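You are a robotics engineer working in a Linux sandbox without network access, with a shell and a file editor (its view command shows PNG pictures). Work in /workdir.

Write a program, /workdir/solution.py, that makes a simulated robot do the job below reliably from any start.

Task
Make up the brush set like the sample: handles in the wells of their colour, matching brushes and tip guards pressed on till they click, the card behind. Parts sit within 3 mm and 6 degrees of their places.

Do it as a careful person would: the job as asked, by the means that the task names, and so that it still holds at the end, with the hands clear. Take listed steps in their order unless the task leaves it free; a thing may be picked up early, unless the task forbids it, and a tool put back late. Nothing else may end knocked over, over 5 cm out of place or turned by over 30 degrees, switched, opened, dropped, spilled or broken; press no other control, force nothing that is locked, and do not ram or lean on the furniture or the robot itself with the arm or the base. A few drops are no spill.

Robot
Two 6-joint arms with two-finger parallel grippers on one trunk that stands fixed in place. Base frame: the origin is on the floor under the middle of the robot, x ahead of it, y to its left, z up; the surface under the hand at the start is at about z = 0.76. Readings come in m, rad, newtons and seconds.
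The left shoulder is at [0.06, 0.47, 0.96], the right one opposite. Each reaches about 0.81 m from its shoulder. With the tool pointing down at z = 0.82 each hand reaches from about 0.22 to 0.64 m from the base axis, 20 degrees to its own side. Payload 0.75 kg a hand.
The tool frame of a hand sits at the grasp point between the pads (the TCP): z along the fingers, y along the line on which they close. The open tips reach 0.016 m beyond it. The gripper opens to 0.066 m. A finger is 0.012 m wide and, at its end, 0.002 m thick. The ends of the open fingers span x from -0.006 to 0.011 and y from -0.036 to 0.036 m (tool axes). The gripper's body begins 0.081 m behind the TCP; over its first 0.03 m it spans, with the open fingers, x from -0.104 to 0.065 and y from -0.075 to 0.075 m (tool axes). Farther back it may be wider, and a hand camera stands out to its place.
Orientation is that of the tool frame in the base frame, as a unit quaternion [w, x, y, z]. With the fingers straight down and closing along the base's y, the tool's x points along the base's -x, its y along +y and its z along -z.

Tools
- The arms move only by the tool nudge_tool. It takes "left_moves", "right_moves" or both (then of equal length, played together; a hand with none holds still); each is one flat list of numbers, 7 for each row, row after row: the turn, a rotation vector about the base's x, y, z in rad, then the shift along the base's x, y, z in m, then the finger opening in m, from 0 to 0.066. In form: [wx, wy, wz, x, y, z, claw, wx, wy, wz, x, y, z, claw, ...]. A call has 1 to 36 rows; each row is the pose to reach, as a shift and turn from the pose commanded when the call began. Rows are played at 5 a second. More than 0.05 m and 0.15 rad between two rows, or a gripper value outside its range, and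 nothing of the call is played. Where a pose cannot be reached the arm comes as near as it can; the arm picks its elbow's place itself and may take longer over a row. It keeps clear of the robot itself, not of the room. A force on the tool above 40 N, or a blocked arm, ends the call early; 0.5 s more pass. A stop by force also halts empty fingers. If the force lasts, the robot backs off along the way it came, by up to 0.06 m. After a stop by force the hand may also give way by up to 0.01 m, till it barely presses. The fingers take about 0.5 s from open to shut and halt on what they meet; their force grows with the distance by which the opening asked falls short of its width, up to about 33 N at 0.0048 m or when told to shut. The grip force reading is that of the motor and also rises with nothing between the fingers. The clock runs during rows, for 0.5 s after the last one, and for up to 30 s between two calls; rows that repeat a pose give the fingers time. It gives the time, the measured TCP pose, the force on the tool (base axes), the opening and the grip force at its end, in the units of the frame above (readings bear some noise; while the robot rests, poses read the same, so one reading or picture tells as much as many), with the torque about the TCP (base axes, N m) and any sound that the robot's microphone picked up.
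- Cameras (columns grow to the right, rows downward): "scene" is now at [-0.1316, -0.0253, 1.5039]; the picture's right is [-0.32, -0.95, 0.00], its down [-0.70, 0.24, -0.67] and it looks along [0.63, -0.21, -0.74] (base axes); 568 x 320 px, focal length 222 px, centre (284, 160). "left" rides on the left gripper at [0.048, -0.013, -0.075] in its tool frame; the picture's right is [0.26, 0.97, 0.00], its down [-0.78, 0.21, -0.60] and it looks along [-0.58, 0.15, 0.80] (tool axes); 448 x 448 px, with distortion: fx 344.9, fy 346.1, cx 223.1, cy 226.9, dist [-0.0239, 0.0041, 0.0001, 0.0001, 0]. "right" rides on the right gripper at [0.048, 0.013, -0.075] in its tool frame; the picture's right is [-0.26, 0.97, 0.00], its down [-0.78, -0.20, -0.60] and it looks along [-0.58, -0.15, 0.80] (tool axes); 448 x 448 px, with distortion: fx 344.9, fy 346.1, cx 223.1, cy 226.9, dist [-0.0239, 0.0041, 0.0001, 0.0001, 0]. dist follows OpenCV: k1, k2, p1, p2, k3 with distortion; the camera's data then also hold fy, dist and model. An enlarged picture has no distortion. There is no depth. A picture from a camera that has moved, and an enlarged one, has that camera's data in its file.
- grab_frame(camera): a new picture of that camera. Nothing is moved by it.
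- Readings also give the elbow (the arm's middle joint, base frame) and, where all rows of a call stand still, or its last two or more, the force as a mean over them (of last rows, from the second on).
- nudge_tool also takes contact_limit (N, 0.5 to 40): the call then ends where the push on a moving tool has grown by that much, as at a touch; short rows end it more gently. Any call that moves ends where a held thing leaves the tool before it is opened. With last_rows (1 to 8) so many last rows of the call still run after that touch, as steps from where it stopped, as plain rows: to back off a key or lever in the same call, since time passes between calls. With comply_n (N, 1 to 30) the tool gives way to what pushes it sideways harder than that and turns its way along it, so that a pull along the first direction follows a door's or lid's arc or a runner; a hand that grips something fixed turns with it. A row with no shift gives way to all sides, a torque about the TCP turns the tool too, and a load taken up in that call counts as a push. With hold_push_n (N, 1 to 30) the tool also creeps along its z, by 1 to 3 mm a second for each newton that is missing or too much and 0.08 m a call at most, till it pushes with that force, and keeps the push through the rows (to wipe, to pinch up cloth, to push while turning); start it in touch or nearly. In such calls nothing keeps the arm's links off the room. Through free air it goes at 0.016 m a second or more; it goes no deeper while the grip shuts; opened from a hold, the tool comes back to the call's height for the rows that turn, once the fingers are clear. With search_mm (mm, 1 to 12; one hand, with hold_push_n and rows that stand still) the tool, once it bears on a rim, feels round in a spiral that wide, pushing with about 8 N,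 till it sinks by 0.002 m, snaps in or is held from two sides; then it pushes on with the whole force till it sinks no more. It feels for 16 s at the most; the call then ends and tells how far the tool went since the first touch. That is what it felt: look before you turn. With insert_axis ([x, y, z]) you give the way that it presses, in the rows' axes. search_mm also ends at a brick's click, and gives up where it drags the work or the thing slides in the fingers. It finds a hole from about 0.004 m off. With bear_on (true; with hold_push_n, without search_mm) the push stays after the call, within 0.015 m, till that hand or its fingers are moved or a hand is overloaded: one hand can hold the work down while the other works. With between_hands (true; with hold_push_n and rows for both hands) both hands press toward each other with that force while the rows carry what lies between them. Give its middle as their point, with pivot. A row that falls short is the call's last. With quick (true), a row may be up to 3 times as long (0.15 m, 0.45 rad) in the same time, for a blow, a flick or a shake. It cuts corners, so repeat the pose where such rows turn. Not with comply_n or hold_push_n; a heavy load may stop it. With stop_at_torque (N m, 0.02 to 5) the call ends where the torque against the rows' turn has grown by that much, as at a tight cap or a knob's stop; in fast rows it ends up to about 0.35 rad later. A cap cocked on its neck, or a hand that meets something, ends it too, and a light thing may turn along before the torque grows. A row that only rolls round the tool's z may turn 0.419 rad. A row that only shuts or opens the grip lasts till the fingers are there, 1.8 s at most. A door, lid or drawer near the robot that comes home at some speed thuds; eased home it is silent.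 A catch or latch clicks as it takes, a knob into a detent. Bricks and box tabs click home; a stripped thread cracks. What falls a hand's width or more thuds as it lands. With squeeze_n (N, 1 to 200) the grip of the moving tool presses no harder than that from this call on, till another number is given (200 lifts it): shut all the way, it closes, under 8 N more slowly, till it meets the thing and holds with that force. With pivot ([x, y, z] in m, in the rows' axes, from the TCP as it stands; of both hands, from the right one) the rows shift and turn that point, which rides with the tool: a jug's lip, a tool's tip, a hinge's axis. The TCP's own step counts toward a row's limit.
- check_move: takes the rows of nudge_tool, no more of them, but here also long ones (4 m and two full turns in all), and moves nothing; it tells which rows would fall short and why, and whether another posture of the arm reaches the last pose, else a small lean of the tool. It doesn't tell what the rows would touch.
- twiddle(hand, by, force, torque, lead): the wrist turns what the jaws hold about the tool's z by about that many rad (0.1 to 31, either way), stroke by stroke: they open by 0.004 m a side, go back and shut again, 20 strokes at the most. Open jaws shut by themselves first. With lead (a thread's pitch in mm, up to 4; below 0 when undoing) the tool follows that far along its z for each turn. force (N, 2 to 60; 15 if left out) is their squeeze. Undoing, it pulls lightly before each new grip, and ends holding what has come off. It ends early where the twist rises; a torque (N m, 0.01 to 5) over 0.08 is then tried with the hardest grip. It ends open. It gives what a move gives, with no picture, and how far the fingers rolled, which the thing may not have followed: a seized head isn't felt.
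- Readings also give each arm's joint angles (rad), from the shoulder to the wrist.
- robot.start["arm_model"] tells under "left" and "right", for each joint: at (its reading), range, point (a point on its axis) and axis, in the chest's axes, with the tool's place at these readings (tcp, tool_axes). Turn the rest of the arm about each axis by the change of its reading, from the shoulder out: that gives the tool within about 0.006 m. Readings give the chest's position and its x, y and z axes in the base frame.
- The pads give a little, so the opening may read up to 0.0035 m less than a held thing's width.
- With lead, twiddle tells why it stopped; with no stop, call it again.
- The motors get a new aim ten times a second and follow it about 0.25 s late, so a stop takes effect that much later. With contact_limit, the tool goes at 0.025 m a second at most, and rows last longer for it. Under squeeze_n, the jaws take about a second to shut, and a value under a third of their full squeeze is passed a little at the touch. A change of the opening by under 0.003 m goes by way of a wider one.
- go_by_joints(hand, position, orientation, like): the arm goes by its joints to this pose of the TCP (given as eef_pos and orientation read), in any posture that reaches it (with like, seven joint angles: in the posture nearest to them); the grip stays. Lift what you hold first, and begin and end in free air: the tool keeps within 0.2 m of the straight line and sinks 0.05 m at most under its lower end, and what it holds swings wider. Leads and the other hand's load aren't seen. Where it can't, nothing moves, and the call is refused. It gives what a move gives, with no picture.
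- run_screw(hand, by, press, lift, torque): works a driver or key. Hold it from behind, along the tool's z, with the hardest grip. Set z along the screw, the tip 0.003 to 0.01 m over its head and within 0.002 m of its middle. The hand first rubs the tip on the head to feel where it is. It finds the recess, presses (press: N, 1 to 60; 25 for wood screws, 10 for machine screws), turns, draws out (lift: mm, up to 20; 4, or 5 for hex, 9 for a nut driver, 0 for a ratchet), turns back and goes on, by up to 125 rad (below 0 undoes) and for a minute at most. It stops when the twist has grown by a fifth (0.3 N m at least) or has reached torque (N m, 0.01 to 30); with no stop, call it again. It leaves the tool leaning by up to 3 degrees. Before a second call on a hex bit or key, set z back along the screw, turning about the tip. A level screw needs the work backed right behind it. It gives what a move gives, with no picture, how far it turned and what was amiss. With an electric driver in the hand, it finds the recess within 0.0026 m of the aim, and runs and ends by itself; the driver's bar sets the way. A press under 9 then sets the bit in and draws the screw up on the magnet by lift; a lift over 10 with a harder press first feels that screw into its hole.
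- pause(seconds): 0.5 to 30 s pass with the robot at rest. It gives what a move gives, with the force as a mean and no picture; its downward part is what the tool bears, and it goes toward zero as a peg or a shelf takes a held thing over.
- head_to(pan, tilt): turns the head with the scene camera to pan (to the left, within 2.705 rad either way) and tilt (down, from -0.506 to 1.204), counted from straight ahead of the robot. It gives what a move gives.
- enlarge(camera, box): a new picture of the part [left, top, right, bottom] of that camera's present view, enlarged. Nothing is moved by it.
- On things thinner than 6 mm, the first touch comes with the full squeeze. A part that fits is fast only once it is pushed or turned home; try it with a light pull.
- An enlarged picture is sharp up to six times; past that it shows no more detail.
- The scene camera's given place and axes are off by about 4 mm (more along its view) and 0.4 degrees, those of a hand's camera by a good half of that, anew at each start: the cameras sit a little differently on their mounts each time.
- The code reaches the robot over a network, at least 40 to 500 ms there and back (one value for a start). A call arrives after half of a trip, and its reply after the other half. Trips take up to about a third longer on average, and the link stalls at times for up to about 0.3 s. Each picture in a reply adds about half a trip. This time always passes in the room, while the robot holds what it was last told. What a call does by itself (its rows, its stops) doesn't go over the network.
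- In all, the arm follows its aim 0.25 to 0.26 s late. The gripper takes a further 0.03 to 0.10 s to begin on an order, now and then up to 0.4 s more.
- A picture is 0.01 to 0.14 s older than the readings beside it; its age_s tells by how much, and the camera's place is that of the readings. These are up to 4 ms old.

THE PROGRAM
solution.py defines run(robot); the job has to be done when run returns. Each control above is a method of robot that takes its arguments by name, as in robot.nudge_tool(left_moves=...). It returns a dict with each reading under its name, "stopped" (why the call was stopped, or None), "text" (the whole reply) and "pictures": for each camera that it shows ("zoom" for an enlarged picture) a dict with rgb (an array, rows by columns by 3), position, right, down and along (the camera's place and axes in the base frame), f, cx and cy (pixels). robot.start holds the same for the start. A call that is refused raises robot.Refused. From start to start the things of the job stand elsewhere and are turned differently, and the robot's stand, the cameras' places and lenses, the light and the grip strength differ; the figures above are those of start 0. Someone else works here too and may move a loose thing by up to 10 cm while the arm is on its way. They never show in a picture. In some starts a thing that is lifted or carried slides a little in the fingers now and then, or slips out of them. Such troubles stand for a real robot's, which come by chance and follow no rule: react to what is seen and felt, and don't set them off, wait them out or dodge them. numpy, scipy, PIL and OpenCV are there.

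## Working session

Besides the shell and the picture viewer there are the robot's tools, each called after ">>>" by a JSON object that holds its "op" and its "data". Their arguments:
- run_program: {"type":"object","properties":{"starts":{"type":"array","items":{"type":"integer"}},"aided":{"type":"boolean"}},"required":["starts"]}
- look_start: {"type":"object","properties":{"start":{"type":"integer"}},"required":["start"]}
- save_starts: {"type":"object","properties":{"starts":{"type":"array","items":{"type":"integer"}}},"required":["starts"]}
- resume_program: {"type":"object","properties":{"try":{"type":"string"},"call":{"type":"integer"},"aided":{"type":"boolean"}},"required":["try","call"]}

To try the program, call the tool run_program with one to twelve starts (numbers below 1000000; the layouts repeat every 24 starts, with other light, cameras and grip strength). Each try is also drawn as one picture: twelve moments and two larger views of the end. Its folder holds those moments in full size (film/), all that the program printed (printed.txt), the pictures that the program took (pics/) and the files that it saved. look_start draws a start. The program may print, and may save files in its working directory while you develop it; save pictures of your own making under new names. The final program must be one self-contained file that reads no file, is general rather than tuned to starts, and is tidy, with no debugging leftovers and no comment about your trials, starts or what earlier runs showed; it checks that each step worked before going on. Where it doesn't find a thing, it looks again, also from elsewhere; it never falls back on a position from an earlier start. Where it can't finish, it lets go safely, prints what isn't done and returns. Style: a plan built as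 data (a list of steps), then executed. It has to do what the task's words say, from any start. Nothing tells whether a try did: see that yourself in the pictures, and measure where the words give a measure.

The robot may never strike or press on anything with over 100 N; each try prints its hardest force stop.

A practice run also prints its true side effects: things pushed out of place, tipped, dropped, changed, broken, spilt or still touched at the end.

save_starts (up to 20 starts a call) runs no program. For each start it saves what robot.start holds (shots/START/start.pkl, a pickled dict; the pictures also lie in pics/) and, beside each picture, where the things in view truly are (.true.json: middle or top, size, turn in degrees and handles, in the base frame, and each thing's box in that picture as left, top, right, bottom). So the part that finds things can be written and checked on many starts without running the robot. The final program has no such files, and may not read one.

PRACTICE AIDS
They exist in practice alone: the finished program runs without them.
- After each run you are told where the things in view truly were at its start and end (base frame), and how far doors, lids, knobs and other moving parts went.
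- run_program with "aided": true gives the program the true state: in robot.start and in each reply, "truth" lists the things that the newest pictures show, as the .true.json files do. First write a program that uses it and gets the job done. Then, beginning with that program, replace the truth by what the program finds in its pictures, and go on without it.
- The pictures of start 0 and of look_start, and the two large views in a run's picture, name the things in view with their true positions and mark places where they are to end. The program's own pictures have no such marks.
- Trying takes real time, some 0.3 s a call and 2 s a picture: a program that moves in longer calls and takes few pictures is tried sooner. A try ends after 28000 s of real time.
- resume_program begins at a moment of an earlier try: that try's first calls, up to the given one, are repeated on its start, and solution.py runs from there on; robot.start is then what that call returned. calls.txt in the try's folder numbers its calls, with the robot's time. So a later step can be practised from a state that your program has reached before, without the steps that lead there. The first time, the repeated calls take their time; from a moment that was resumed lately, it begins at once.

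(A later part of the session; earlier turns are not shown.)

```bash
cd /workdir; cat src/g_cell.py src/l_plan.py
```

```text
# ---------------------------------------------------------------- seeing and moving

PARK = np.array([-0.55, -0.55, 1.85, 0.0, 1.55, 0.0])
SIGHT_LINE = unit([-0.37, 0.0, 0.93])      # in the tool frame, a way that the camera sees freely

# Looks at the stand for calibration: choices of heading and of tilt, and the distance.
VIEWS = (((0, 15, -15), (5, 15, 25), 0.3), ((-45, -35, -25, -15), (25, 15, 35), 0.28),
         ((50, 35, 20, 10), (25, 15, 35), 0.28), ((10, -10, 25), (45, 35), 0.27),
         ((0, 20, -20), (30, 40), 0.35), ((30, -30), (30, 45), 0.35))
VIEWS_NEEDED = 4


def cost_of(option):
    return option[0]


def reach(arm, pose, near):
    q = arm.posture_near(pose, near)
    if q is None:
        raise Setback(f"out of the {arm.side} arm's reach")
    return q


def near_finger(arm, eye):
    return min(finger_bodies(arm.pose, arm.width), key=lambda body: norm(body.mean(0) - eye))


def upright_spread(across, height, lean):
    return np.diag(np.array([across, across, height, lean, lean, lean]) ** 2)


def axis_onto(tool, held, goal):
    """The tool pose that puts a held round thing on a goal pose, turning it no more than needed."""
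    axes = turn(turn_between((tool @ held)[:3, 2], goal[:3, 2])) @ tool[:3, :3]
    return frame(axes, goal[:3, 3] - axes @ held[:3, 3])


Seen = namedtuple("Seen", "pose spread share")


class Cell:
    """What is known of the work place, and the means to look and to move in it."""

    def __init__(self, robot):
        self.link = Link(robot)
        self.arms = {side: Arm(self.link, side) for side in ("right", "left")}
        self.parts = {(kind, colour): Part(kind, colour) for kind in OUTLINES for colour in COLOURS}
        self.card = self.parts["card", None] = Card()
        self.stand = None
        self.sockets = []
        self.clutter = None          # how far ahead the bench's other things begin
        self.calibrated = False
        self.at_work = None          # the part that is being worked on
        self.scene_error = np.zeros(6)
        self.scene_pose = None

    def note(self, *what):
        pass

    def state(self, arm, label):
        pass

    def drawn(self, pic, pose, borders, label):
        pass

    # -- pictures

    def eye(self, camera):
        """A camera's present view without its pixels, to tell where things would show."""
        pose = self.scene_pose if camera == "scene" else self.arms[camera].pose @ self.arms[camera].mount
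        return Picture(self.link.start["pictures"][camera], pose)

    def picture(self, camera, around=None, most=4.0):
        """A new picture, enlarged around the given points if there are any."""
        if around is None:
            data = self.link.call("grab_frame", camera=camera)["pictures"][camera]
        else:
            eye = self.eye(camera)
            pixels = np.clip(eye.project(around), 0, eye.size)
            size = eye.size * np.clip((np.ptp(pixels, axis=0) / eye.size).max(), 1 / most, 1)
            corner = np.clip((pixels.min(0) + pixels.max(0) - size) / 2, 0, eye.size - size)
            area = [int(v) for v in np.r_[corner, corner + size]]
            data = self.link.call("enlarge", camera=camera, box=area)["pictures"]["zoom"]
        if camera == "scene":
            self.scene_pose = given_pose(data) @ twisted(np.eye(4), self.scene_error)
            return Picture(data, self.scene_pose)
        arm = self.arms[camera]
        pic = Picture(data, arm.correction(arm.read_joints, arm.offsets) @ given_pose(data)
                      @ twisted(np.eye(4), arm.mount_error))
        return pic.behind(finger_bodies(arm.pose, arm.width))

    def pose_of(self, part):
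        return next((a.pose @ a.held[1] for a in self.arms.values() if a.held and a.held[0] is part),
                    part.pose)

    def screened(self, pic, target, seen=()):
        """The picture with the parts, but for those to be seen, marked where they hide a point."""
        return pic.behind([body for part in self.parts.values() if part not in seen and part.pose is not None
                           for body in part.in_front(self.pose_of(part), pic.pose[:3, 3], target)])

    def fit(self, pic, part, pose, spread, above=0.0, hiding=()):
        """Fits a part to a picture; returns None if it does not show there."""
        own = [other for other in self.parts.values() if other.colour == part.colour
               and (other.fitted or other.kind == part.kind)]
        pic = self.screened(pic, carry(pose, UP * part.outlines[0][-1, 0]), own)
        lined = line_up(pic, pose, spread, part.colour, part.hulls(pic, pose, above), hiding)
        pic = pic.behind([carry(lined @ inverse(pose), body) for body in hiding])
        pose, information, share = fit_edges(pic, lined, spread, part.borders(above))
        self.drawn(pic, pose, part.borders(above), f"{part.name} {share:.2f}")
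        return Seen(pose, np.linalg.inv(np.linalg.inv(spread) + information), share) if share > 0.4 else None

    def sight(self, arm, part, doubt, pic=None):
        """Measures a part that is not in the hand; doubt adds to what is unsure about it."""
        pic = pic or self.picture(arm.side, part.surround(part.pose, 0.02), 2.5)
        found = self.fit(pic, part, part.pose, part.spread + doubt, part.sunk)
        if not found:
            raise Setback(f"the {part.name} is not where it was")
        self.note("sight", part.name, found.pose[:3, 3], twist_to(part.pose, found.pose) / UNITS, found.share)
        part.pose, part.spread = found.pose, found.spread
        return found.share

    def holder(self):
        return next((arm for arm in self.arms.values() if arm.held), None)

    def check_grip(self, arm, part):
        if not arm.grips or arm.width > 2 * part.radius + 2.5 * MM:
            raise Setback(f"the {part.name} is not in the hand as it should be")

    def sight_held(self, arm, pic=None):
        """Measures how a part sits between the fingers."""
        part, held = arm.held
        self.check_grip(arm, part)
        pose = arm.pose @ held
        pic = pic or self.picture(arm.side, part.surround(pose, 0.015), 2.5)
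        pivot, best = arm.pose @ level(PAD_MIDDLE, 0, 0.008), None
        for slack, swings in ((1, [0]), (4, [0, -12, 12]), (4, [-25, 25, -40, 40])):
            loose = np.array([0.5 * slack, 1, 0.5 * slack, 1, 2 * slack, 1]) * UNITS
            fits = []
            for swing in swings:
                swung = pivot @ frame(about(1, swing * DEG)) @ inverse(pivot) @ pose
                lever = np.eye(6)
                lever[:3, 3:] = -np.cross(np.eye(3), (swung - pivot)[:3, 3])
                lever = lever @ np.kron(np.eye(2), pivot[:3, :3])
                slide = np.r_[swung[:3, 2], 0, 0, 0] * 2 * slack * MM
                fits.append(self.fit(pic, part, swung, lever @ np.diag(loose ** 2) @ lever.T + np.outer(slide, slide)))
            best = max(filter(None, fits + [best]), key=lambda seen: seen.share + 0.15 * (seen is best), default=None)
            if best and best.share > 0.6:
                break
        if not best:
            raise Setback(f"cannot see how the {part.name} sits in the hand")
        arm.held = part, inverse(arm.pose) @ best.pose
        self.note("held", part.name, twist_to(held, arm.held[1]) / UNITS, arm.width, best.share)

    def fit_stand(self, pic):
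        """The stand's pose as a picture shows it."""
        rings = ring_borders([colour for colour in COLOURS if not self.parts["handle", colour].fitted])
        pic = self.screened(pic, self.stand[:3, 3] - UP * 0.1)
        pose, _, share = fit_edges(pic, self.stand, upright_spread(3 * MM, MM, 0.4 * DEG), rings, 5 * MM)
        self.drawn(pic, pose, rings, f"stand {share:.2f}")
        self.note("stand", twist_to(self.stand, pose) / UNITS, share)
        if share < 0.35:
            raise Setback("the stand is not where it was")
        return pose

    def fit_set(self, pic, pose):
        """The stand's pose, more roughly, by its rings and by the handles in them."""
        filled = [colour for colour in COLOURS if self.parts["handle", colour].fitted]
        rings = ring_borders([colour for colour in COLOURS if colour not in filled])
        stems = [(self.stem(colour), level(*WELLS[colour] - UP * WELL_DEPTH)) for colour in filled]

        def borders(pic, pose):
            return rings(pic, pose) + [(colour, carry(seat, a), carry(seat, b)) for stem, seat in stems for
                                       colour, a, b in stem.borders(WELL_DEPTH + 6 * MM)(pic, pose @ seat)]

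        found, _, share = fit_edges(pic, pose, upright_spread(3 * MM, 1.5 * MM, 0.7 * DEG), borders, 6 * MM)
        self.drawn(pic, found, borders, f"set {share:.2f}")
        self.note("set", twist_to(pose, found) / UNITS, share)
        if share < 0.25:
            raise Setback("the stand is not where it was")
        return found

    def stem(self, colour):
        """What shows in one colour of a handle and of the brush on it."""
        return Part("handle", colour, STEM[:1 + self.parts["brush", colour].fitted])

    def move_stand(self, pose):
        for part in self.parts.values():
            if part.fitted:
                part.pose = pose @ inverse(self.stand) @ part.pose
        self.stand = pose

    # -- moving

    def other(self, arm):
        return next(a for a in self.arms.values() if a is not arm)

    def solids(self, arm, without=(), floor=BOARD, other_at=None):
        """What an arm has to keep clear of, with the other arm as it is or in a given posture."""
        other = self.other(arm)
        elbow, wrist, tool = other.chain(other.joints if other_at is None else other_at)
        out = [box(np.eye(4), (-1, -2, 0), (2, 2, floor)),
               box(np.eye(4), (-0.4, -0.58, 0), (0.2, 0.58, 0.83)),
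               (level(*arm.shoulder[:2], 0.9), (0, 0, 0.1), 0.08),
               rod(elbow, wrist, 0.06), rod(wrist, tool[:3, 3], 0.1)] + self.sockets
        if self.clutter is not None:
            out.append(box(np.eye(4), (self.clutter, -2, 0), (2, 2, 1.0)))
        if self.stand is not None:
            out.append(box(self.stand, (-0.1, -0.022, -0.036), (0.1, 0.044, 0)))
        held = [a.held[0] for a in self.arms.values() if a.held]
        for part in self.parts.values():
            if part.pose is not None and part not in held and part not in without:
                out += part.solids(part.pose)
        return out

    def load(self, arm):
        """Spheres that fill what an arm holds, in its tool frame."""
        spheres = arm.held[0].spheres() if arm.held else np.zeros((0, 4))
        return np.c_[carry(arm.held[1], spheres[:, :3]), spheres[:, 3]] if arm.held else spheres

    def way_to(self, arm, goal, opening, margin):
        return route(arm, arm.target, goal, self.solids(arm), max(opening, arm.width), self.load(arm), margin)

    def travel(self, arm, goal, opening=None, margin=0.018):
        """Takes an arm to a posture by a way that is clear."""
        if not arm.synced:
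            arm.jump(arm.joints)
        arm.trim, arm.push = np.zeros((2, 6))
        opening = arm.opening if opening is None else opening
        way = self.way_to(arm, goal, opening, margin)
        if way is None:
            raise Setback(f"no clear way for the {arm.side} arm")
        arm.opening = opening
        arm.follow(way, 0.7 if arm.held else 1.0)

    def park(self, arm):
        if norm(arm.target - PARK) > 0.2:
            self.travel(arm, PARK)

    def viewpoints(self, arm, target, distance, headings, tilts, other_at=None):
        """Rated postures, the best first, in which the hand's camera sees a point from that far."""
        outward = np.arctan2(*(target - arm.shoulder)[1::-1])
        tools = []
        for heading in headings:
            for tilt in tilts:
                axes = tool_axes(outward + heading * DEG, tilt * DEG)
                tools.append(frame(axes, target - axes @ (SIGHT_LINE * distance + arm.mount[:3, 3])))
        solids = self.solids(arm, other_at=other_at)
        return [(cost, q) for cost, _, q in stances(arm, tools, solids, FULL_OPEN, 0.02, 0.02)]

    # -- calibration

    def calibrate_arms(self):
        """Looks at the stand from several sides, to learn where hands and cameras truly are."""
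        pic = self.picture("scene", carry(self.stand, circle(0.11, (0, 0, 0), 8)), 6)
        found = find_empty_stand(pic)
        sightings = [sighting("scene", None, pic, *found)] if found else []
        tips = {side: [] for side in self.arms}
        for side, arm in self.arms.items():
            wanted = len(sightings) + VIEWS_NEEDED
            for headings, tilts, distance in VIEWS:
                views = self.viewpoints(arm, self.stand[:3, 3], distance + (side == "left") * 0.04,
                                        np.multiply(headings, arm.sign), tilts)
                if views and len(sightings) < wanted:
                    self.travel(arm, views[0][1], FULL_OPEN, 0.035)
                    pic = self.picture(side)
                    found, tip = find_empty_stand(pic), find_fingertips(arm, pic)
                    if tip is not None:
                        tips[side].append(tip)
                    if found:
                        self.drawn(pic, found[0], ring_borders(), "stand")
                        sightings.append(sighting(side, arm.read_joints, pic, *found))
                        self.learn(sightings, tips)
            self.park(arm)
            self.note("tips", side, *[t / MM for t in tips[side]])
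            if len(sightings) < wanted - 1:
                raise Setback(f"the {side} hand cannot see the stand")
        self.calibrated, self.sockets = True, []

    def learn(self, sightings, tips):
        errors, stand, misfit = calibrate(self.arms, sightings, tips)
        self.note("view", sightings[-1][0], misfit, errors["right"][:6] / DEG, errors["left"][:6] / DEG)
        if misfit > 7:
            raise Setback("the stand has moved between two looks")
        self.stand, self.scene_error = stand, errors["scene"]
        for side, arm in self.arms.items():
            arm.target = arm.target + errors[side][:6] - arm.offsets
            arm.offsets, arm.mount_error = errors[side][:6], errors[side][6:]


# ---------------------------------------------------------------- the plan

class Job(CardFitter):

    def all_fitted(self, kind):
        return all(part.fitted for part in self.parts.values() if part.kind == kind)

    def recover(self):
        """After a setback: takes stock of what the hands hold and gets them out of harm's way."""
        part, self.at_work = self.at_work, None
        if part:
            part.troubles += 1
        for arm in self.arms.values():
            arm.lose_aim()
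            if arm.held and not arm.grips:
                arm.held[0].pose, arm.held = self.pose_of(arm.held[0]), None
            if not arm.held and arm.opening == 0:
                arm.grip(arm.width + 0.016)
            if norm(arm.target - PARK) > 0.2:
                self.back_off(arm, (UP if arm.held else -arm.pose[:3, 2]) * RISE)
            if arm.held and arm.held[0].troubles % 3 == 0:
                self.put_away(arm)

    def put_away(self, arm):
        """Leaves what a hand holds on a bare spot or else where it was taken."""
        part = arm.held[0]
        if part.kind in ("handle", "guard"):
            with suppress(Setback):
                return self.stand_aside(arm, self.spots)
        tool = arm.forward(arm.taken_at)
        self.travel(arm, reach(arm, shifted(tool, UP * RISE), arm.taken_at))
        arm.settle(shifted(tool, UP * 0.018))
        with suppress(Stopped):
            arm.glide(tool, 0.15, contact_limit=12)
        self.let_go(arm)

    def leave_off(self):
        """Ends with empty hands that are clear of the work."""
        for arm in self.arms.values():
            for _ in range(3):
                try:
                    if arm.held:
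                        self.put_away(arm)
                    self.park(arm)
                except Setback as trouble:
                    print(trouble)
                    arm.lose_aim()


Step = namedtuple("Step", "task act is_done arguments")

PLAN = [
    Step("learn where the hands truly are", Job.calibrate_arms, lambda job: job.calibrated, ()),
    Step("put the handles into the wells of their colour", Job.fit_next, Job.all_fitted, ("handle",)),
    Step("press the brushes into the handles", Job.fit_next, Job.all_fitted, ("brush",)),
    Step("press the tip guards onto the brushes", Job.fit_next, Job.all_fitted, ("guard",)),
    Step("stand the card in the slot behind them", Job.fit_card, lambda job: job.card.fitted, ()),
]
MOST_ACTS, MOST_SETBACKS = 80, 16


def steps_left(job):
    return [step for step in PLAN if not step.is_done(job, *step.arguments)]


def run(robot):
    """Works through the plan. After each step and each setback it looks anew at what is left to do."""
    job, step, setbacks, shaken = Job(robot), None, 0, False
    for _ in range(MOST_ACTS):
        try:
            if shaken:
                shaken = False
                job.recover()
            if step not in steps_left(job):
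                job.survey()
                if not steps_left(job):
                    break
                step = steps_left(job)[0]
            step.act(job, *step.arguments)
        except Setback as trouble:
            print(trouble)
            step, setbacks, shaken = None, setbacks + 1, True
            if setbacks >= MOST_SETBACKS:
                break
    job.leave_off()
    for step in steps_left(job):
        print("not done:", step.task)
```

```bash
cd /workdir; cat src/j_job.py
```

```text
# ---------------------------------------------------------------- handles, brushes and guards

# Grips, the best first: the height on the part, how far beyond the TCP the pads take it, the angle
# between fingers and axis, and a cost. The last ones, with the very tips, suit a part that lies.
GRIPS = {
    "handle": ((68, 4, 15, 0), (68, 4, 25, 0.2), (68, 4, 5, 0.2), (68, 4, 35, 1), (68, 4, 45, 2.5),
               (66, 9.5, 60, 4), (64, 8.5, 75, 5)),
    "brush": ((28, 7, 60, 0), (28, 7, 52, 0.5), (28, 7, 68, 0.7),
              (26, 10, 62, 1.5), (25, 11.7, 68, 2.5), (25, 11.2, 78, 3.5), (21.5, 11.5, 72, 4), (21.5, 12, 88, 4.5)),
    "guard": ((11, 10, 30, 0), (11, 10, 20, 0.2), (11, 10, 40, 0.4), (11, 10, 50, 1.5), (11, 10, 65, 3),
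              (9, 12.7, 68, 4), (9, 11.7, 82, 5)),
}
ROOMS = ((0.016, 0), (0.009, 2.5), (0.0055, 6))      # how much wider than a part the fingers open, and a cost
ENTRY = {"handle": 0.006, "brush": 0.0055, "guard": 0.004}      # so deep, a part is past the rim
PRESSES = {"handle": (4,), "brush": (5, 9, 13, 17), "guard": (3, 6, 10)}
BEARING_ERROR = 0.35 * MM
CAPTURE = 1.8 * MM          # from so far beside a mouth, the chamfers lead a part in
HEADINGS = np.arange(-180, 180, 10) * DEG
BACK, RISE = 0.055, 0.035
DETOUR = 4.0          # the cost of setting a part down and taking it anew

Carry = namedtuple("Carry", "cost arm part posture room spot", defaults=[None] * 5)


def best_aim(bias, spread, misses):
    """Where a mouth is the likeliest to be met, by an estimate and by the aims that have missed it."""
    places = bias + grid((-0.008,) * 2, (0.00825,) * 2, 0.5 * MM, 0)[..., :2]
    odds = (1 + ((places - bias) @ np.linalg.inv(spread) * (places - bias)).sum(-1) / 3) ** -2.5
    for miss in misses:
        odds *= 1 - 0.9 * np.exp(-(np.linalg.norm(places - miss, axis=-1) / CAPTURE) ** 4)
    return places.reshape(-1, 2)[cv2.GaussianBlur(odds, (0, 0), 1.5).argmax()]


class Fitter(Survey):

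    # -- choosing a way

    def stances_for(self, arm, part, pose, held, room=ROOMS[0][0]):
        """Rated postures that have the part, held that way, at a pose, in any turn about its axis."""
        tools = [pose @ level(0, 0, 0, heading) @ inverse(held) for heading in HEADINGS]
        floor = min(pose[2, 3] if upright(pose) else part.middle(pose)[2] - part.radius, BOARD) - MM
        solids = self.solids(arm, [part, self.near_seat(part, pose, 0.02) and self.base(part)], floor, PARK)
        found = stances(arm, tools, solids, 2 * part.radius + room, BACK, RISE)
        near = arm.target if arm.held else np.array([0, 0, 0, 0, 0.5, 0])
        return sorted(((cost + 0.25 * norm((q - near)[3:]), index, q) for cost, index, q in found),
                      key=lambda stance: stance[0])

    def carry_for(self, arm, part, start, goal, limit):
        """The easiest way for an arm to bring a part from one pose to another, if it costs under limit."""
        best = Carry(limit)
        for height, depth, tilt, cost in GRIPS[part.kind]:
            if cost < best.cost and (upright(start) or tilt > 50):
                axes = tool_axes(0, tilt * DEG)
                held = inverse(frame(axes, UP * height * MM - axes @ (PAD_MIDDLE, 0, depth * MM)))
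                for leaving, _, _ in self.stances_for(arm, part, goal, held)[:1]:
                    for room, tight in ROOMS:
                        if cost + leaving + tight < best.cost:
                            for taking, _, q in self.stances_for(arm, part, start, held, room)[:1]:
                                best = min(best, Carry(cost + leaving + tight + taking, arm, part, q, room), key=cost_of)
        return best

    def choose(self, parts):
        """The easiest way to fit one of some parts, at once or by way of a bare spot; or None."""
        best = Carry(40.0)
        for part in parts:
            for arm in self.arms.values():
                best = min(best, self.carry_for(arm, part, part.pose, self.seat(part), best.cost), key=cost_of)
        for spot in self.spots:
            for part in parts:
                if part.kind != "brush" and best.cost > DETOUR + 2.5 and norm((part.pose[:3, 3] - spot)[:2]) > 0.03:
                    first, second = (min((self.carry_for(arm, part, start, goal, best.cost - DETOUR)
                                          for arm in self.arms.values()), key=cost_of) for start, goal in
                                     ((part.pose, level(*spot)), (level(*spot), self.seat(part))))
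                    best = min(best, first._replace(cost=first.cost + second.cost + DETOUR, spot=spot), key=cost_of)
        self.note("plan", best.arm and best.part.name, best.arm and best.arm.side, best.cost, best.posture, best.room, best.spot)
        return best if best.arm else None

    # -- taking and leaving

    def rest_on_floor(self, part):
        """Uses that a loose, upright part stands either on a board or on the table."""
        floor = min((BOARD, TABLE), key=lambda z: abs(z - part.pose[2, 3]))
        if upright(part.pose) and abs(floor - part.pose[2, 3]) < 8 * MM:
            gain = part.spread[:, 2] / (part.spread[2, 2] + (1.5 * MM) ** 2)
            part.pose = twisted(part.pose, gain * (floor - part.pose[2, 3]))
            part.spread = part.spread - np.outer(gain, part.spread[2])

    def grasp(self, arm, part, q, room):
        tool = arm.forward(q)
        grasp, back = inverse(part.pose) @ tool, -tool[:3, 2]
        self.travel(arm, arm.posture_near(shifted(tool, back * BACK), q), 2 * part.radius + room + MM)
        if self.sight(arm, part, upright_spread(4 * MM, MM, 0.5 * DEG)) < 0.6 and not part.troubles:
            raise Setback(f"the {part.name} does not look as it should")
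        self.rest_on_floor(part)
        arm.settle(shifted(part.pose @ grasp, back * 0.014), back, 1.2 * MM, 3)
        self.sight(arm, part, upright_spread(0.5 * MM, 0.5 * MM, 0.2 * DEG))
        arm.glide(part.pose @ grasp, 0.2)
        self.state(arm, "at")
        self.shut_on(arm, part)

    def shut_on(self, arm, part):
        arm.grip(0)
        self.state(arm, "shut")
        self.check_grip(arm, part)
        arm.held, arm.taken_at, part.sunk = (part, inverse(arm.pose) @ part.pose), arm.target, 0.0

    def lift(self, arm):
        arm.glide(shifted(arm.forward(arm.target), UP * RISE), 0.3)
        self.state(arm, "up")

    def let_go(self, arm, room=0.014, back=BACK):
        part, held = arm.held
        part.pose, part.spread = arm.pose @ held, upright_spread(1.5 * MM, 2 * MM, DEG)
        arm.rest()
        arm.play([arm.target] * 2)
        arm.grip(2 * part.radius + room)
        arm.held = None
        self.back_off(arm, -arm.forward(arm.target)[:3, 2] * back)

    def back_off(self, arm, by):
        """Moves a hand by a shift, or by as much of it as the arm can reach."""
        for share in (1, 0.6, 0.3):
            way = arm.line(arm.target, shifted(arm.forward(arm.target), by * share))
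            if way:
                return arm.follow(way, 0.5)

    def set_down(self, arm, spot, q):
        """Stands the held part on a bare spot, where either hand can take it."""
        part = arm.held[0]
        tool = axis_onto(arm.forward(q), arm.held[1], level(*spot))
        self.travel(arm, reach(arm, shifted(tool, UP * 0.025), q))
        self.sight_held(arm)
        for floor in (BOARD, TABLE):
            arm.glide(axis_onto(tool, arm.held[1], level(*spot[:2], floor - 4.5 * MM)), 0.12)
            self.state(arm, "down")
            if (arm.pose @ arm.held[1])[2, 3] > floor - 2.3 * MM:
                break
        self.let_go(arm)
        self.sight(arm, part, 0)

    # -- lining a held part up with its mouth

    def stand_off(self, arm, q, points, seen):
        """A posture near q from which the hand's camera sees some points past what the hand holds."""
        (part, held), tool, eye = arm.held, arm.forward(q), self.eye(arm.side)
        away = unit((tool[:3, 0] - tool[:3, 2]) * [1, 1, 0])
        solids, load, rated = self.solids(arm), self.load(arm), [(1.5, q)]
        for shift in [away * a + tool[:3, 1] * b + UP * c for a in (0, 0.03, 0.06, 0.1)
                      for b in (0, -0.025, 0.025, -0.045, 0.045) for c in (0, 0.04)]:
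            further = arm.posture_near(shifted(tool, shift), q)
            if further is not None and clearance(arm, further, solids, arm.width, load) > 8 * MM:
                there = arm.forward(further)
                eye.pose = there @ arm.mount
                view = self.screened(eye.behind(finger_bodies(there, arm.width) + part.bodies(there @ held)),
                                     points.mean(0), [part, *seen])
                hidden = 1 - view.shows(view.project(points), 10).mean()
                rated.append((hidden + 4 * norm(shift) + 0.3 * norm(further - q), further))
        return min(rated, key=cost_of)[1]

    def sight_mouth(self, arm, pic, doubt):
        """Measures, in a picture from a hand's camera, what the part in that hand goes on."""
        part = arm.held[0]
        if part.kind == "handle":
            self.move_stand(self.fit_stand(pic))
        else:
            self.sight(arm, self.base(part), upright_spread(doubt, doubt / 3, 0.1 * DEG), pic)

    def bring(self, arm, q):
        """Brings the held part over its mouth, with a look at that on the way."""
        part, tool = arm.held[0], arm.forward(q)

        def hover(gap):
            return reach(arm, axis_onto(tool, arm.held[1], shifted(self.mouth(part), UP * gap)), q)

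        if part.kind != "guard":
            rim = (circle(0.02, (0, 0, 0), 12) if part.kind == "handle" else
                   np.vstack([circle(0.013, (0, 0, z), 6) for z in (-0.03, 0, 0.01)]))
            self.travel(arm, self.stand_off(arm, hover(0.02), carry(self.mouth(part), rim), [self.base(part)]))
            pic = self.picture(arm.side)
            self.sight_held(arm, pic)
            self.sight_mouth(arm, pic, 2.5 * MM)
        self.travel(arm, hover(0.012))
        pic = self.picture(arm.side) if part.kind == "brush" else None
        self.sight_held(arm, pic)
        if pic:
            with suppress(Setback):
                self.sight_mouth(arm, pic, 0.4 * MM)

    def watch_post(self, arm, spread, shunned):
        """Where the other hand sees a held part and its base from the side that tells the most.

        Returns the posture and the direction across that view, or None.
        """
        (part, held), watcher = arm.held, self.other(arm)
        pose, well, eye = arm.pose @ held, self.stand @ level(*WELLS[part.colour]), self.eye(watcher.side)
        own = [p for p in self.parts.values() if p.colour == part.colour and p.fitted] + [part]
        marks = [carry(pose, np.vstack([circle(part.radius, (0, 0, z), 8) for z in (0.002, 0.012)])),
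                 carry(well, np.vstack([circle(0.01, (0, 0, z), 8) for z in (0, 0.025, 0.05)]))]
        rated = []
        for cost, q in self.viewpoints(watcher, (pose[:3, 3] + well[:3, 3]) / 2 + UP * 0.01, 0.3,
                                       range(-70, 71, 10), (30, 45, 60)):
            tool = watcher.forward(q)
            eye.pose = tool @ watcher.mount
            view = eye.behind(finger_bodies(tool, FULL_OPEN) + hand_bodies(arm.pose)
                              + [near_finger(arm, eye.pose[:3, 3])])
            shown = [self.screened(view, m.mean(0), own).shows(view.project(m), 10).mean() for m in marks]
            across = unit(np.cross(UP, pose[:3, 3] - eye.pose[:3, 3]))[:2]
            after = np.linalg.inv(np.linalg.inv(spread) + np.outer(across, across) / BEARING_ERROR ** 2)
            if shown[0] > 0.35 and shown[1] > 0.6 and all(abs(across @ way) < np.cos(7 * DEG) for way in shunned):
                rated.append((np.sqrt(np.trace(after)) / MM + 0.1 * cost + 0.03 * norm(q - watcher.target)
                              - 0.3 * sum(shown), q, across))
        return min(rated, key=cost_of)[1:] if rated else None

    def watch(self, arm, bias, spread):
        """Measures with the other hand's camera how far a held part is beside its base's axis.

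        Returns the updated bias, which is added to the mouth's place, and its spread; or None.
        """
        (part, held), side = arm.held, self.other(arm).side
        well, loose = level(*WELLS[part.colour]), upright_spread(3 * MM, 2 * MM, 0.7 * DEG)
        if part.kind == "handle":
            base = self.fit_stand(self.picture(side)) @ well
        else:
            handle = self.parts["handle", part.colour]
            pic = self.picture(side, carry(self.stand @ well, [(0, 0, -0.02), (0, 0, 0.09)]), 4)
            found = self.fit(pic, self.stem(part.colour), handle.pose, loose, handle.sunk)
            if not found:
                raise Setback(f"the {handle.name} is not where it was")
            base = found.pose
        pose = arm.pose @ held
        pic = self.picture(side, part.surround(pose, 0.018), 4)
        eye = pic.pose[:3, 3]
        seen = self.fit(pic, part, pose, loose, 0, [near_finger(arm, eye)])
        if not seen or seen.share < 0.55:
            return None
        across = unit(np.cross(base[:3, 2], base[:3, 3] - eye))
        beside = across @ (seen.pose[:3, 3] - eye)
        surprise = across @ (pose - self.mouth(part))[:3, 3] - across[:2] @ bias - beside
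        gain = spread @ across[:2] / (across[:2] @ spread @ across[:2] + BEARING_ERROR ** 2)
        self.note("watch", across[:2] * 10, "beside", beside / MM, "surprise", surprise / MM, (bias + gain * surprise) / MM)
        return bias + gain * surprise, spread - np.outer(gain, across[:2] @ spread)

    # -- putting it in

    def sunk(self, arm):
        """How far the held part has gone into its mouth."""
        part, held = arm.held
        return (self.mouth(part) - arm.pose @ held)[2, 3]

    def enter(self, arm, over):
        """Lowers the held part by steps; tells whether it goes in rather than bears on the rim."""
        kind = arm.held[0].kind
        for depth in ENTRY[kind] + np.array([0, 3, 6]) * MM:
            arm.glide(over(-depth), 0.1)
            self.state(arm, "enter")
            if self.sunk(arm) > ENTRY[kind]:
                if SEATS[kind][2] - self.sunk(arm) > 3 * MM:
                    arm.glide(over(-SEATS[kind][2]), 0.15)
                    self.state(arm, "down")
                return True
            if self.sunk(arm) < depth - 3.5 * MM and arm.reading("contact_force")[2] > 5:
                break
        return False

    def press_home(self, arm, clicks):
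        """Presses the held part down, harder and harder till it clicks."""
        part = arm.held[0]
        for force in PRESSES[part.kind]:
            if self.link.clicks == clicks:
                arm.press(force, self.seat(part)[:3, 3])
                self.state(arm, f"press {force}")
        arm.press(0, self.seat(part)[:3, 3])

    def narrow_down(self, arm, bias, spread, shunned):
        """Lets the other hand watch from several sides, till the way to the mouth is known well enough."""
        for _ in range(4):
            post = self.watch_post(arm, spread, shunned) if np.trace(spread) > (0.9 * MM) ** 2 else None
            if post is None:
                break
            self.travel(self.other(arm), post[0], FULL_OPEN, 0.025)
            seen = self.watch(arm, bias, spread)
            if seen:
                bias, spread = seen
            else:
                shunned.append(post[1])
        return bias, spread

    def insert(self, arm, q):
        """Puts the held part into its mouth; each miss makes it look again and aim elsewhere."""
        part, tool, misses, shunned = arm.held[0], arm.forward(q), [], []
        bias, spread = np.zeros(2), np.eye(2) * (2.5 * MM if part.kind == "guard" else 0.5 * MM) ** 2

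        def over(gap):
            return axis_onto(tool, arm.held[1], shifted(self.mouth(part), np.r_[aim, gap]))

        self.bring(arm, q)
        clicks = self.link.clicks
        for attempt in range(8):
            bias, spread = self.narrow_down(arm, bias, spread, shunned)
            aim = best_aim(bias, spread, misses)
            arm.settle(over(0.004), UP, 0.8 * MM, 7)
            self.state(arm, "over")
            misses.append((arm.pose @ arm.held[1] - self.mouth(part))[:2, 3])
            try:
                if self.enter(arm, over):
                    self.press_home(arm, clicks)
            except Stopped:
                self.check_grip(arm, part)
            if self.sunk(arm) > WELL_DEPTH - 5 * MM if part.kind == "handle" else self.link.clicks > clicks:
                return self.leave_fitted(arm)
            arm.glide(over(0.014), 0.3)
            self.sight_held(arm)
            spread = spread + np.eye(2) * (0.4 * MM * min(attempt + 1, 3)) ** 2
        raise Setback(f"the {part.name} does not go in")

    def leave_fitted(self, arm):
        """Lets a part go in its place and looks whether it stays there."""
        part = arm.held[0]
        part.fitted, part.sunk = True, HIDDEN_WHEN_FITTED[part.kind]
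        self.let_go(arm)
        self.sight(arm, part, 0)
        self.note("fitted", part.name, twist_to(self.seat(part), part.pose) / UNITS)
        if not self.near_seat(part, part.pose, 0.008):
            raise Setback(f"the {part.name} did not stay in its place")

    def stand_aside(self, arm, spots):
        """Stands the held part on the first of some bare spots that the hand can get at."""
        part, held = arm.held
        for spot in spots:
            found = self.stances_for(arm, part, level(*spot), held)
            if found:
                return self.set_down(arm, spot, found[0][2])
        raise Setback(f"the {arm.side} hand cannot bring the {part.name} anywhere")

    def deliver(self, arm, spot):
        """Brings the held part into its place or, if that is planned or has to be, to a bare spot."""
        part, held = arm.held
        direct = self.stances_for(arm, part, self.seat(part), held)
        if direct and (spot is None and direct[0][0] < 25 or part.kind == "brush"):
            self.insert(arm, direct[0][2])
        else:
            self.stand_aside(arm, [] if part.kind == "brush" else [spot] * (spot is not None) + self.spots)

    def fit_next(self, kind):
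        """Does the next thing toward having all parts of a kind in their places."""
        arm, spot = self.holder(), None
        if arm is None:
            loose = self.loose([kind])
            known = [part for part in loose if part.pose is not None]
            plan = self.choose([part for part in known if not part.doubtful])
            if plan is None:
                if any(part.doubtful for part in known):
                    return self.inspect(next(part for part in known if part.doubtful))
                if len(known) < len(loose):
                    return self.search([part for part in loose if part.pose is None])
                known[0].troubles += 1
                raise Setback(f"no hand can get at the {known[0].name}")
            arm, spot, self.at_work = plan.arm, plan.spot, plan.part
            self.park(self.other(arm))
            self.grasp(arm, plan.part, plan.posture, plan.room)
            if kind != "handle" and self.near_seat(plan.part, plan.part.pose, 0.005):
                self.press_home(arm, self.link.clicks)
                return self.leave_fitted(arm)
            self.lift(arm)
        self.at_work = arm.held[0]
        self.sight_held(arm)
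        self.deliver(arm, spot)
```

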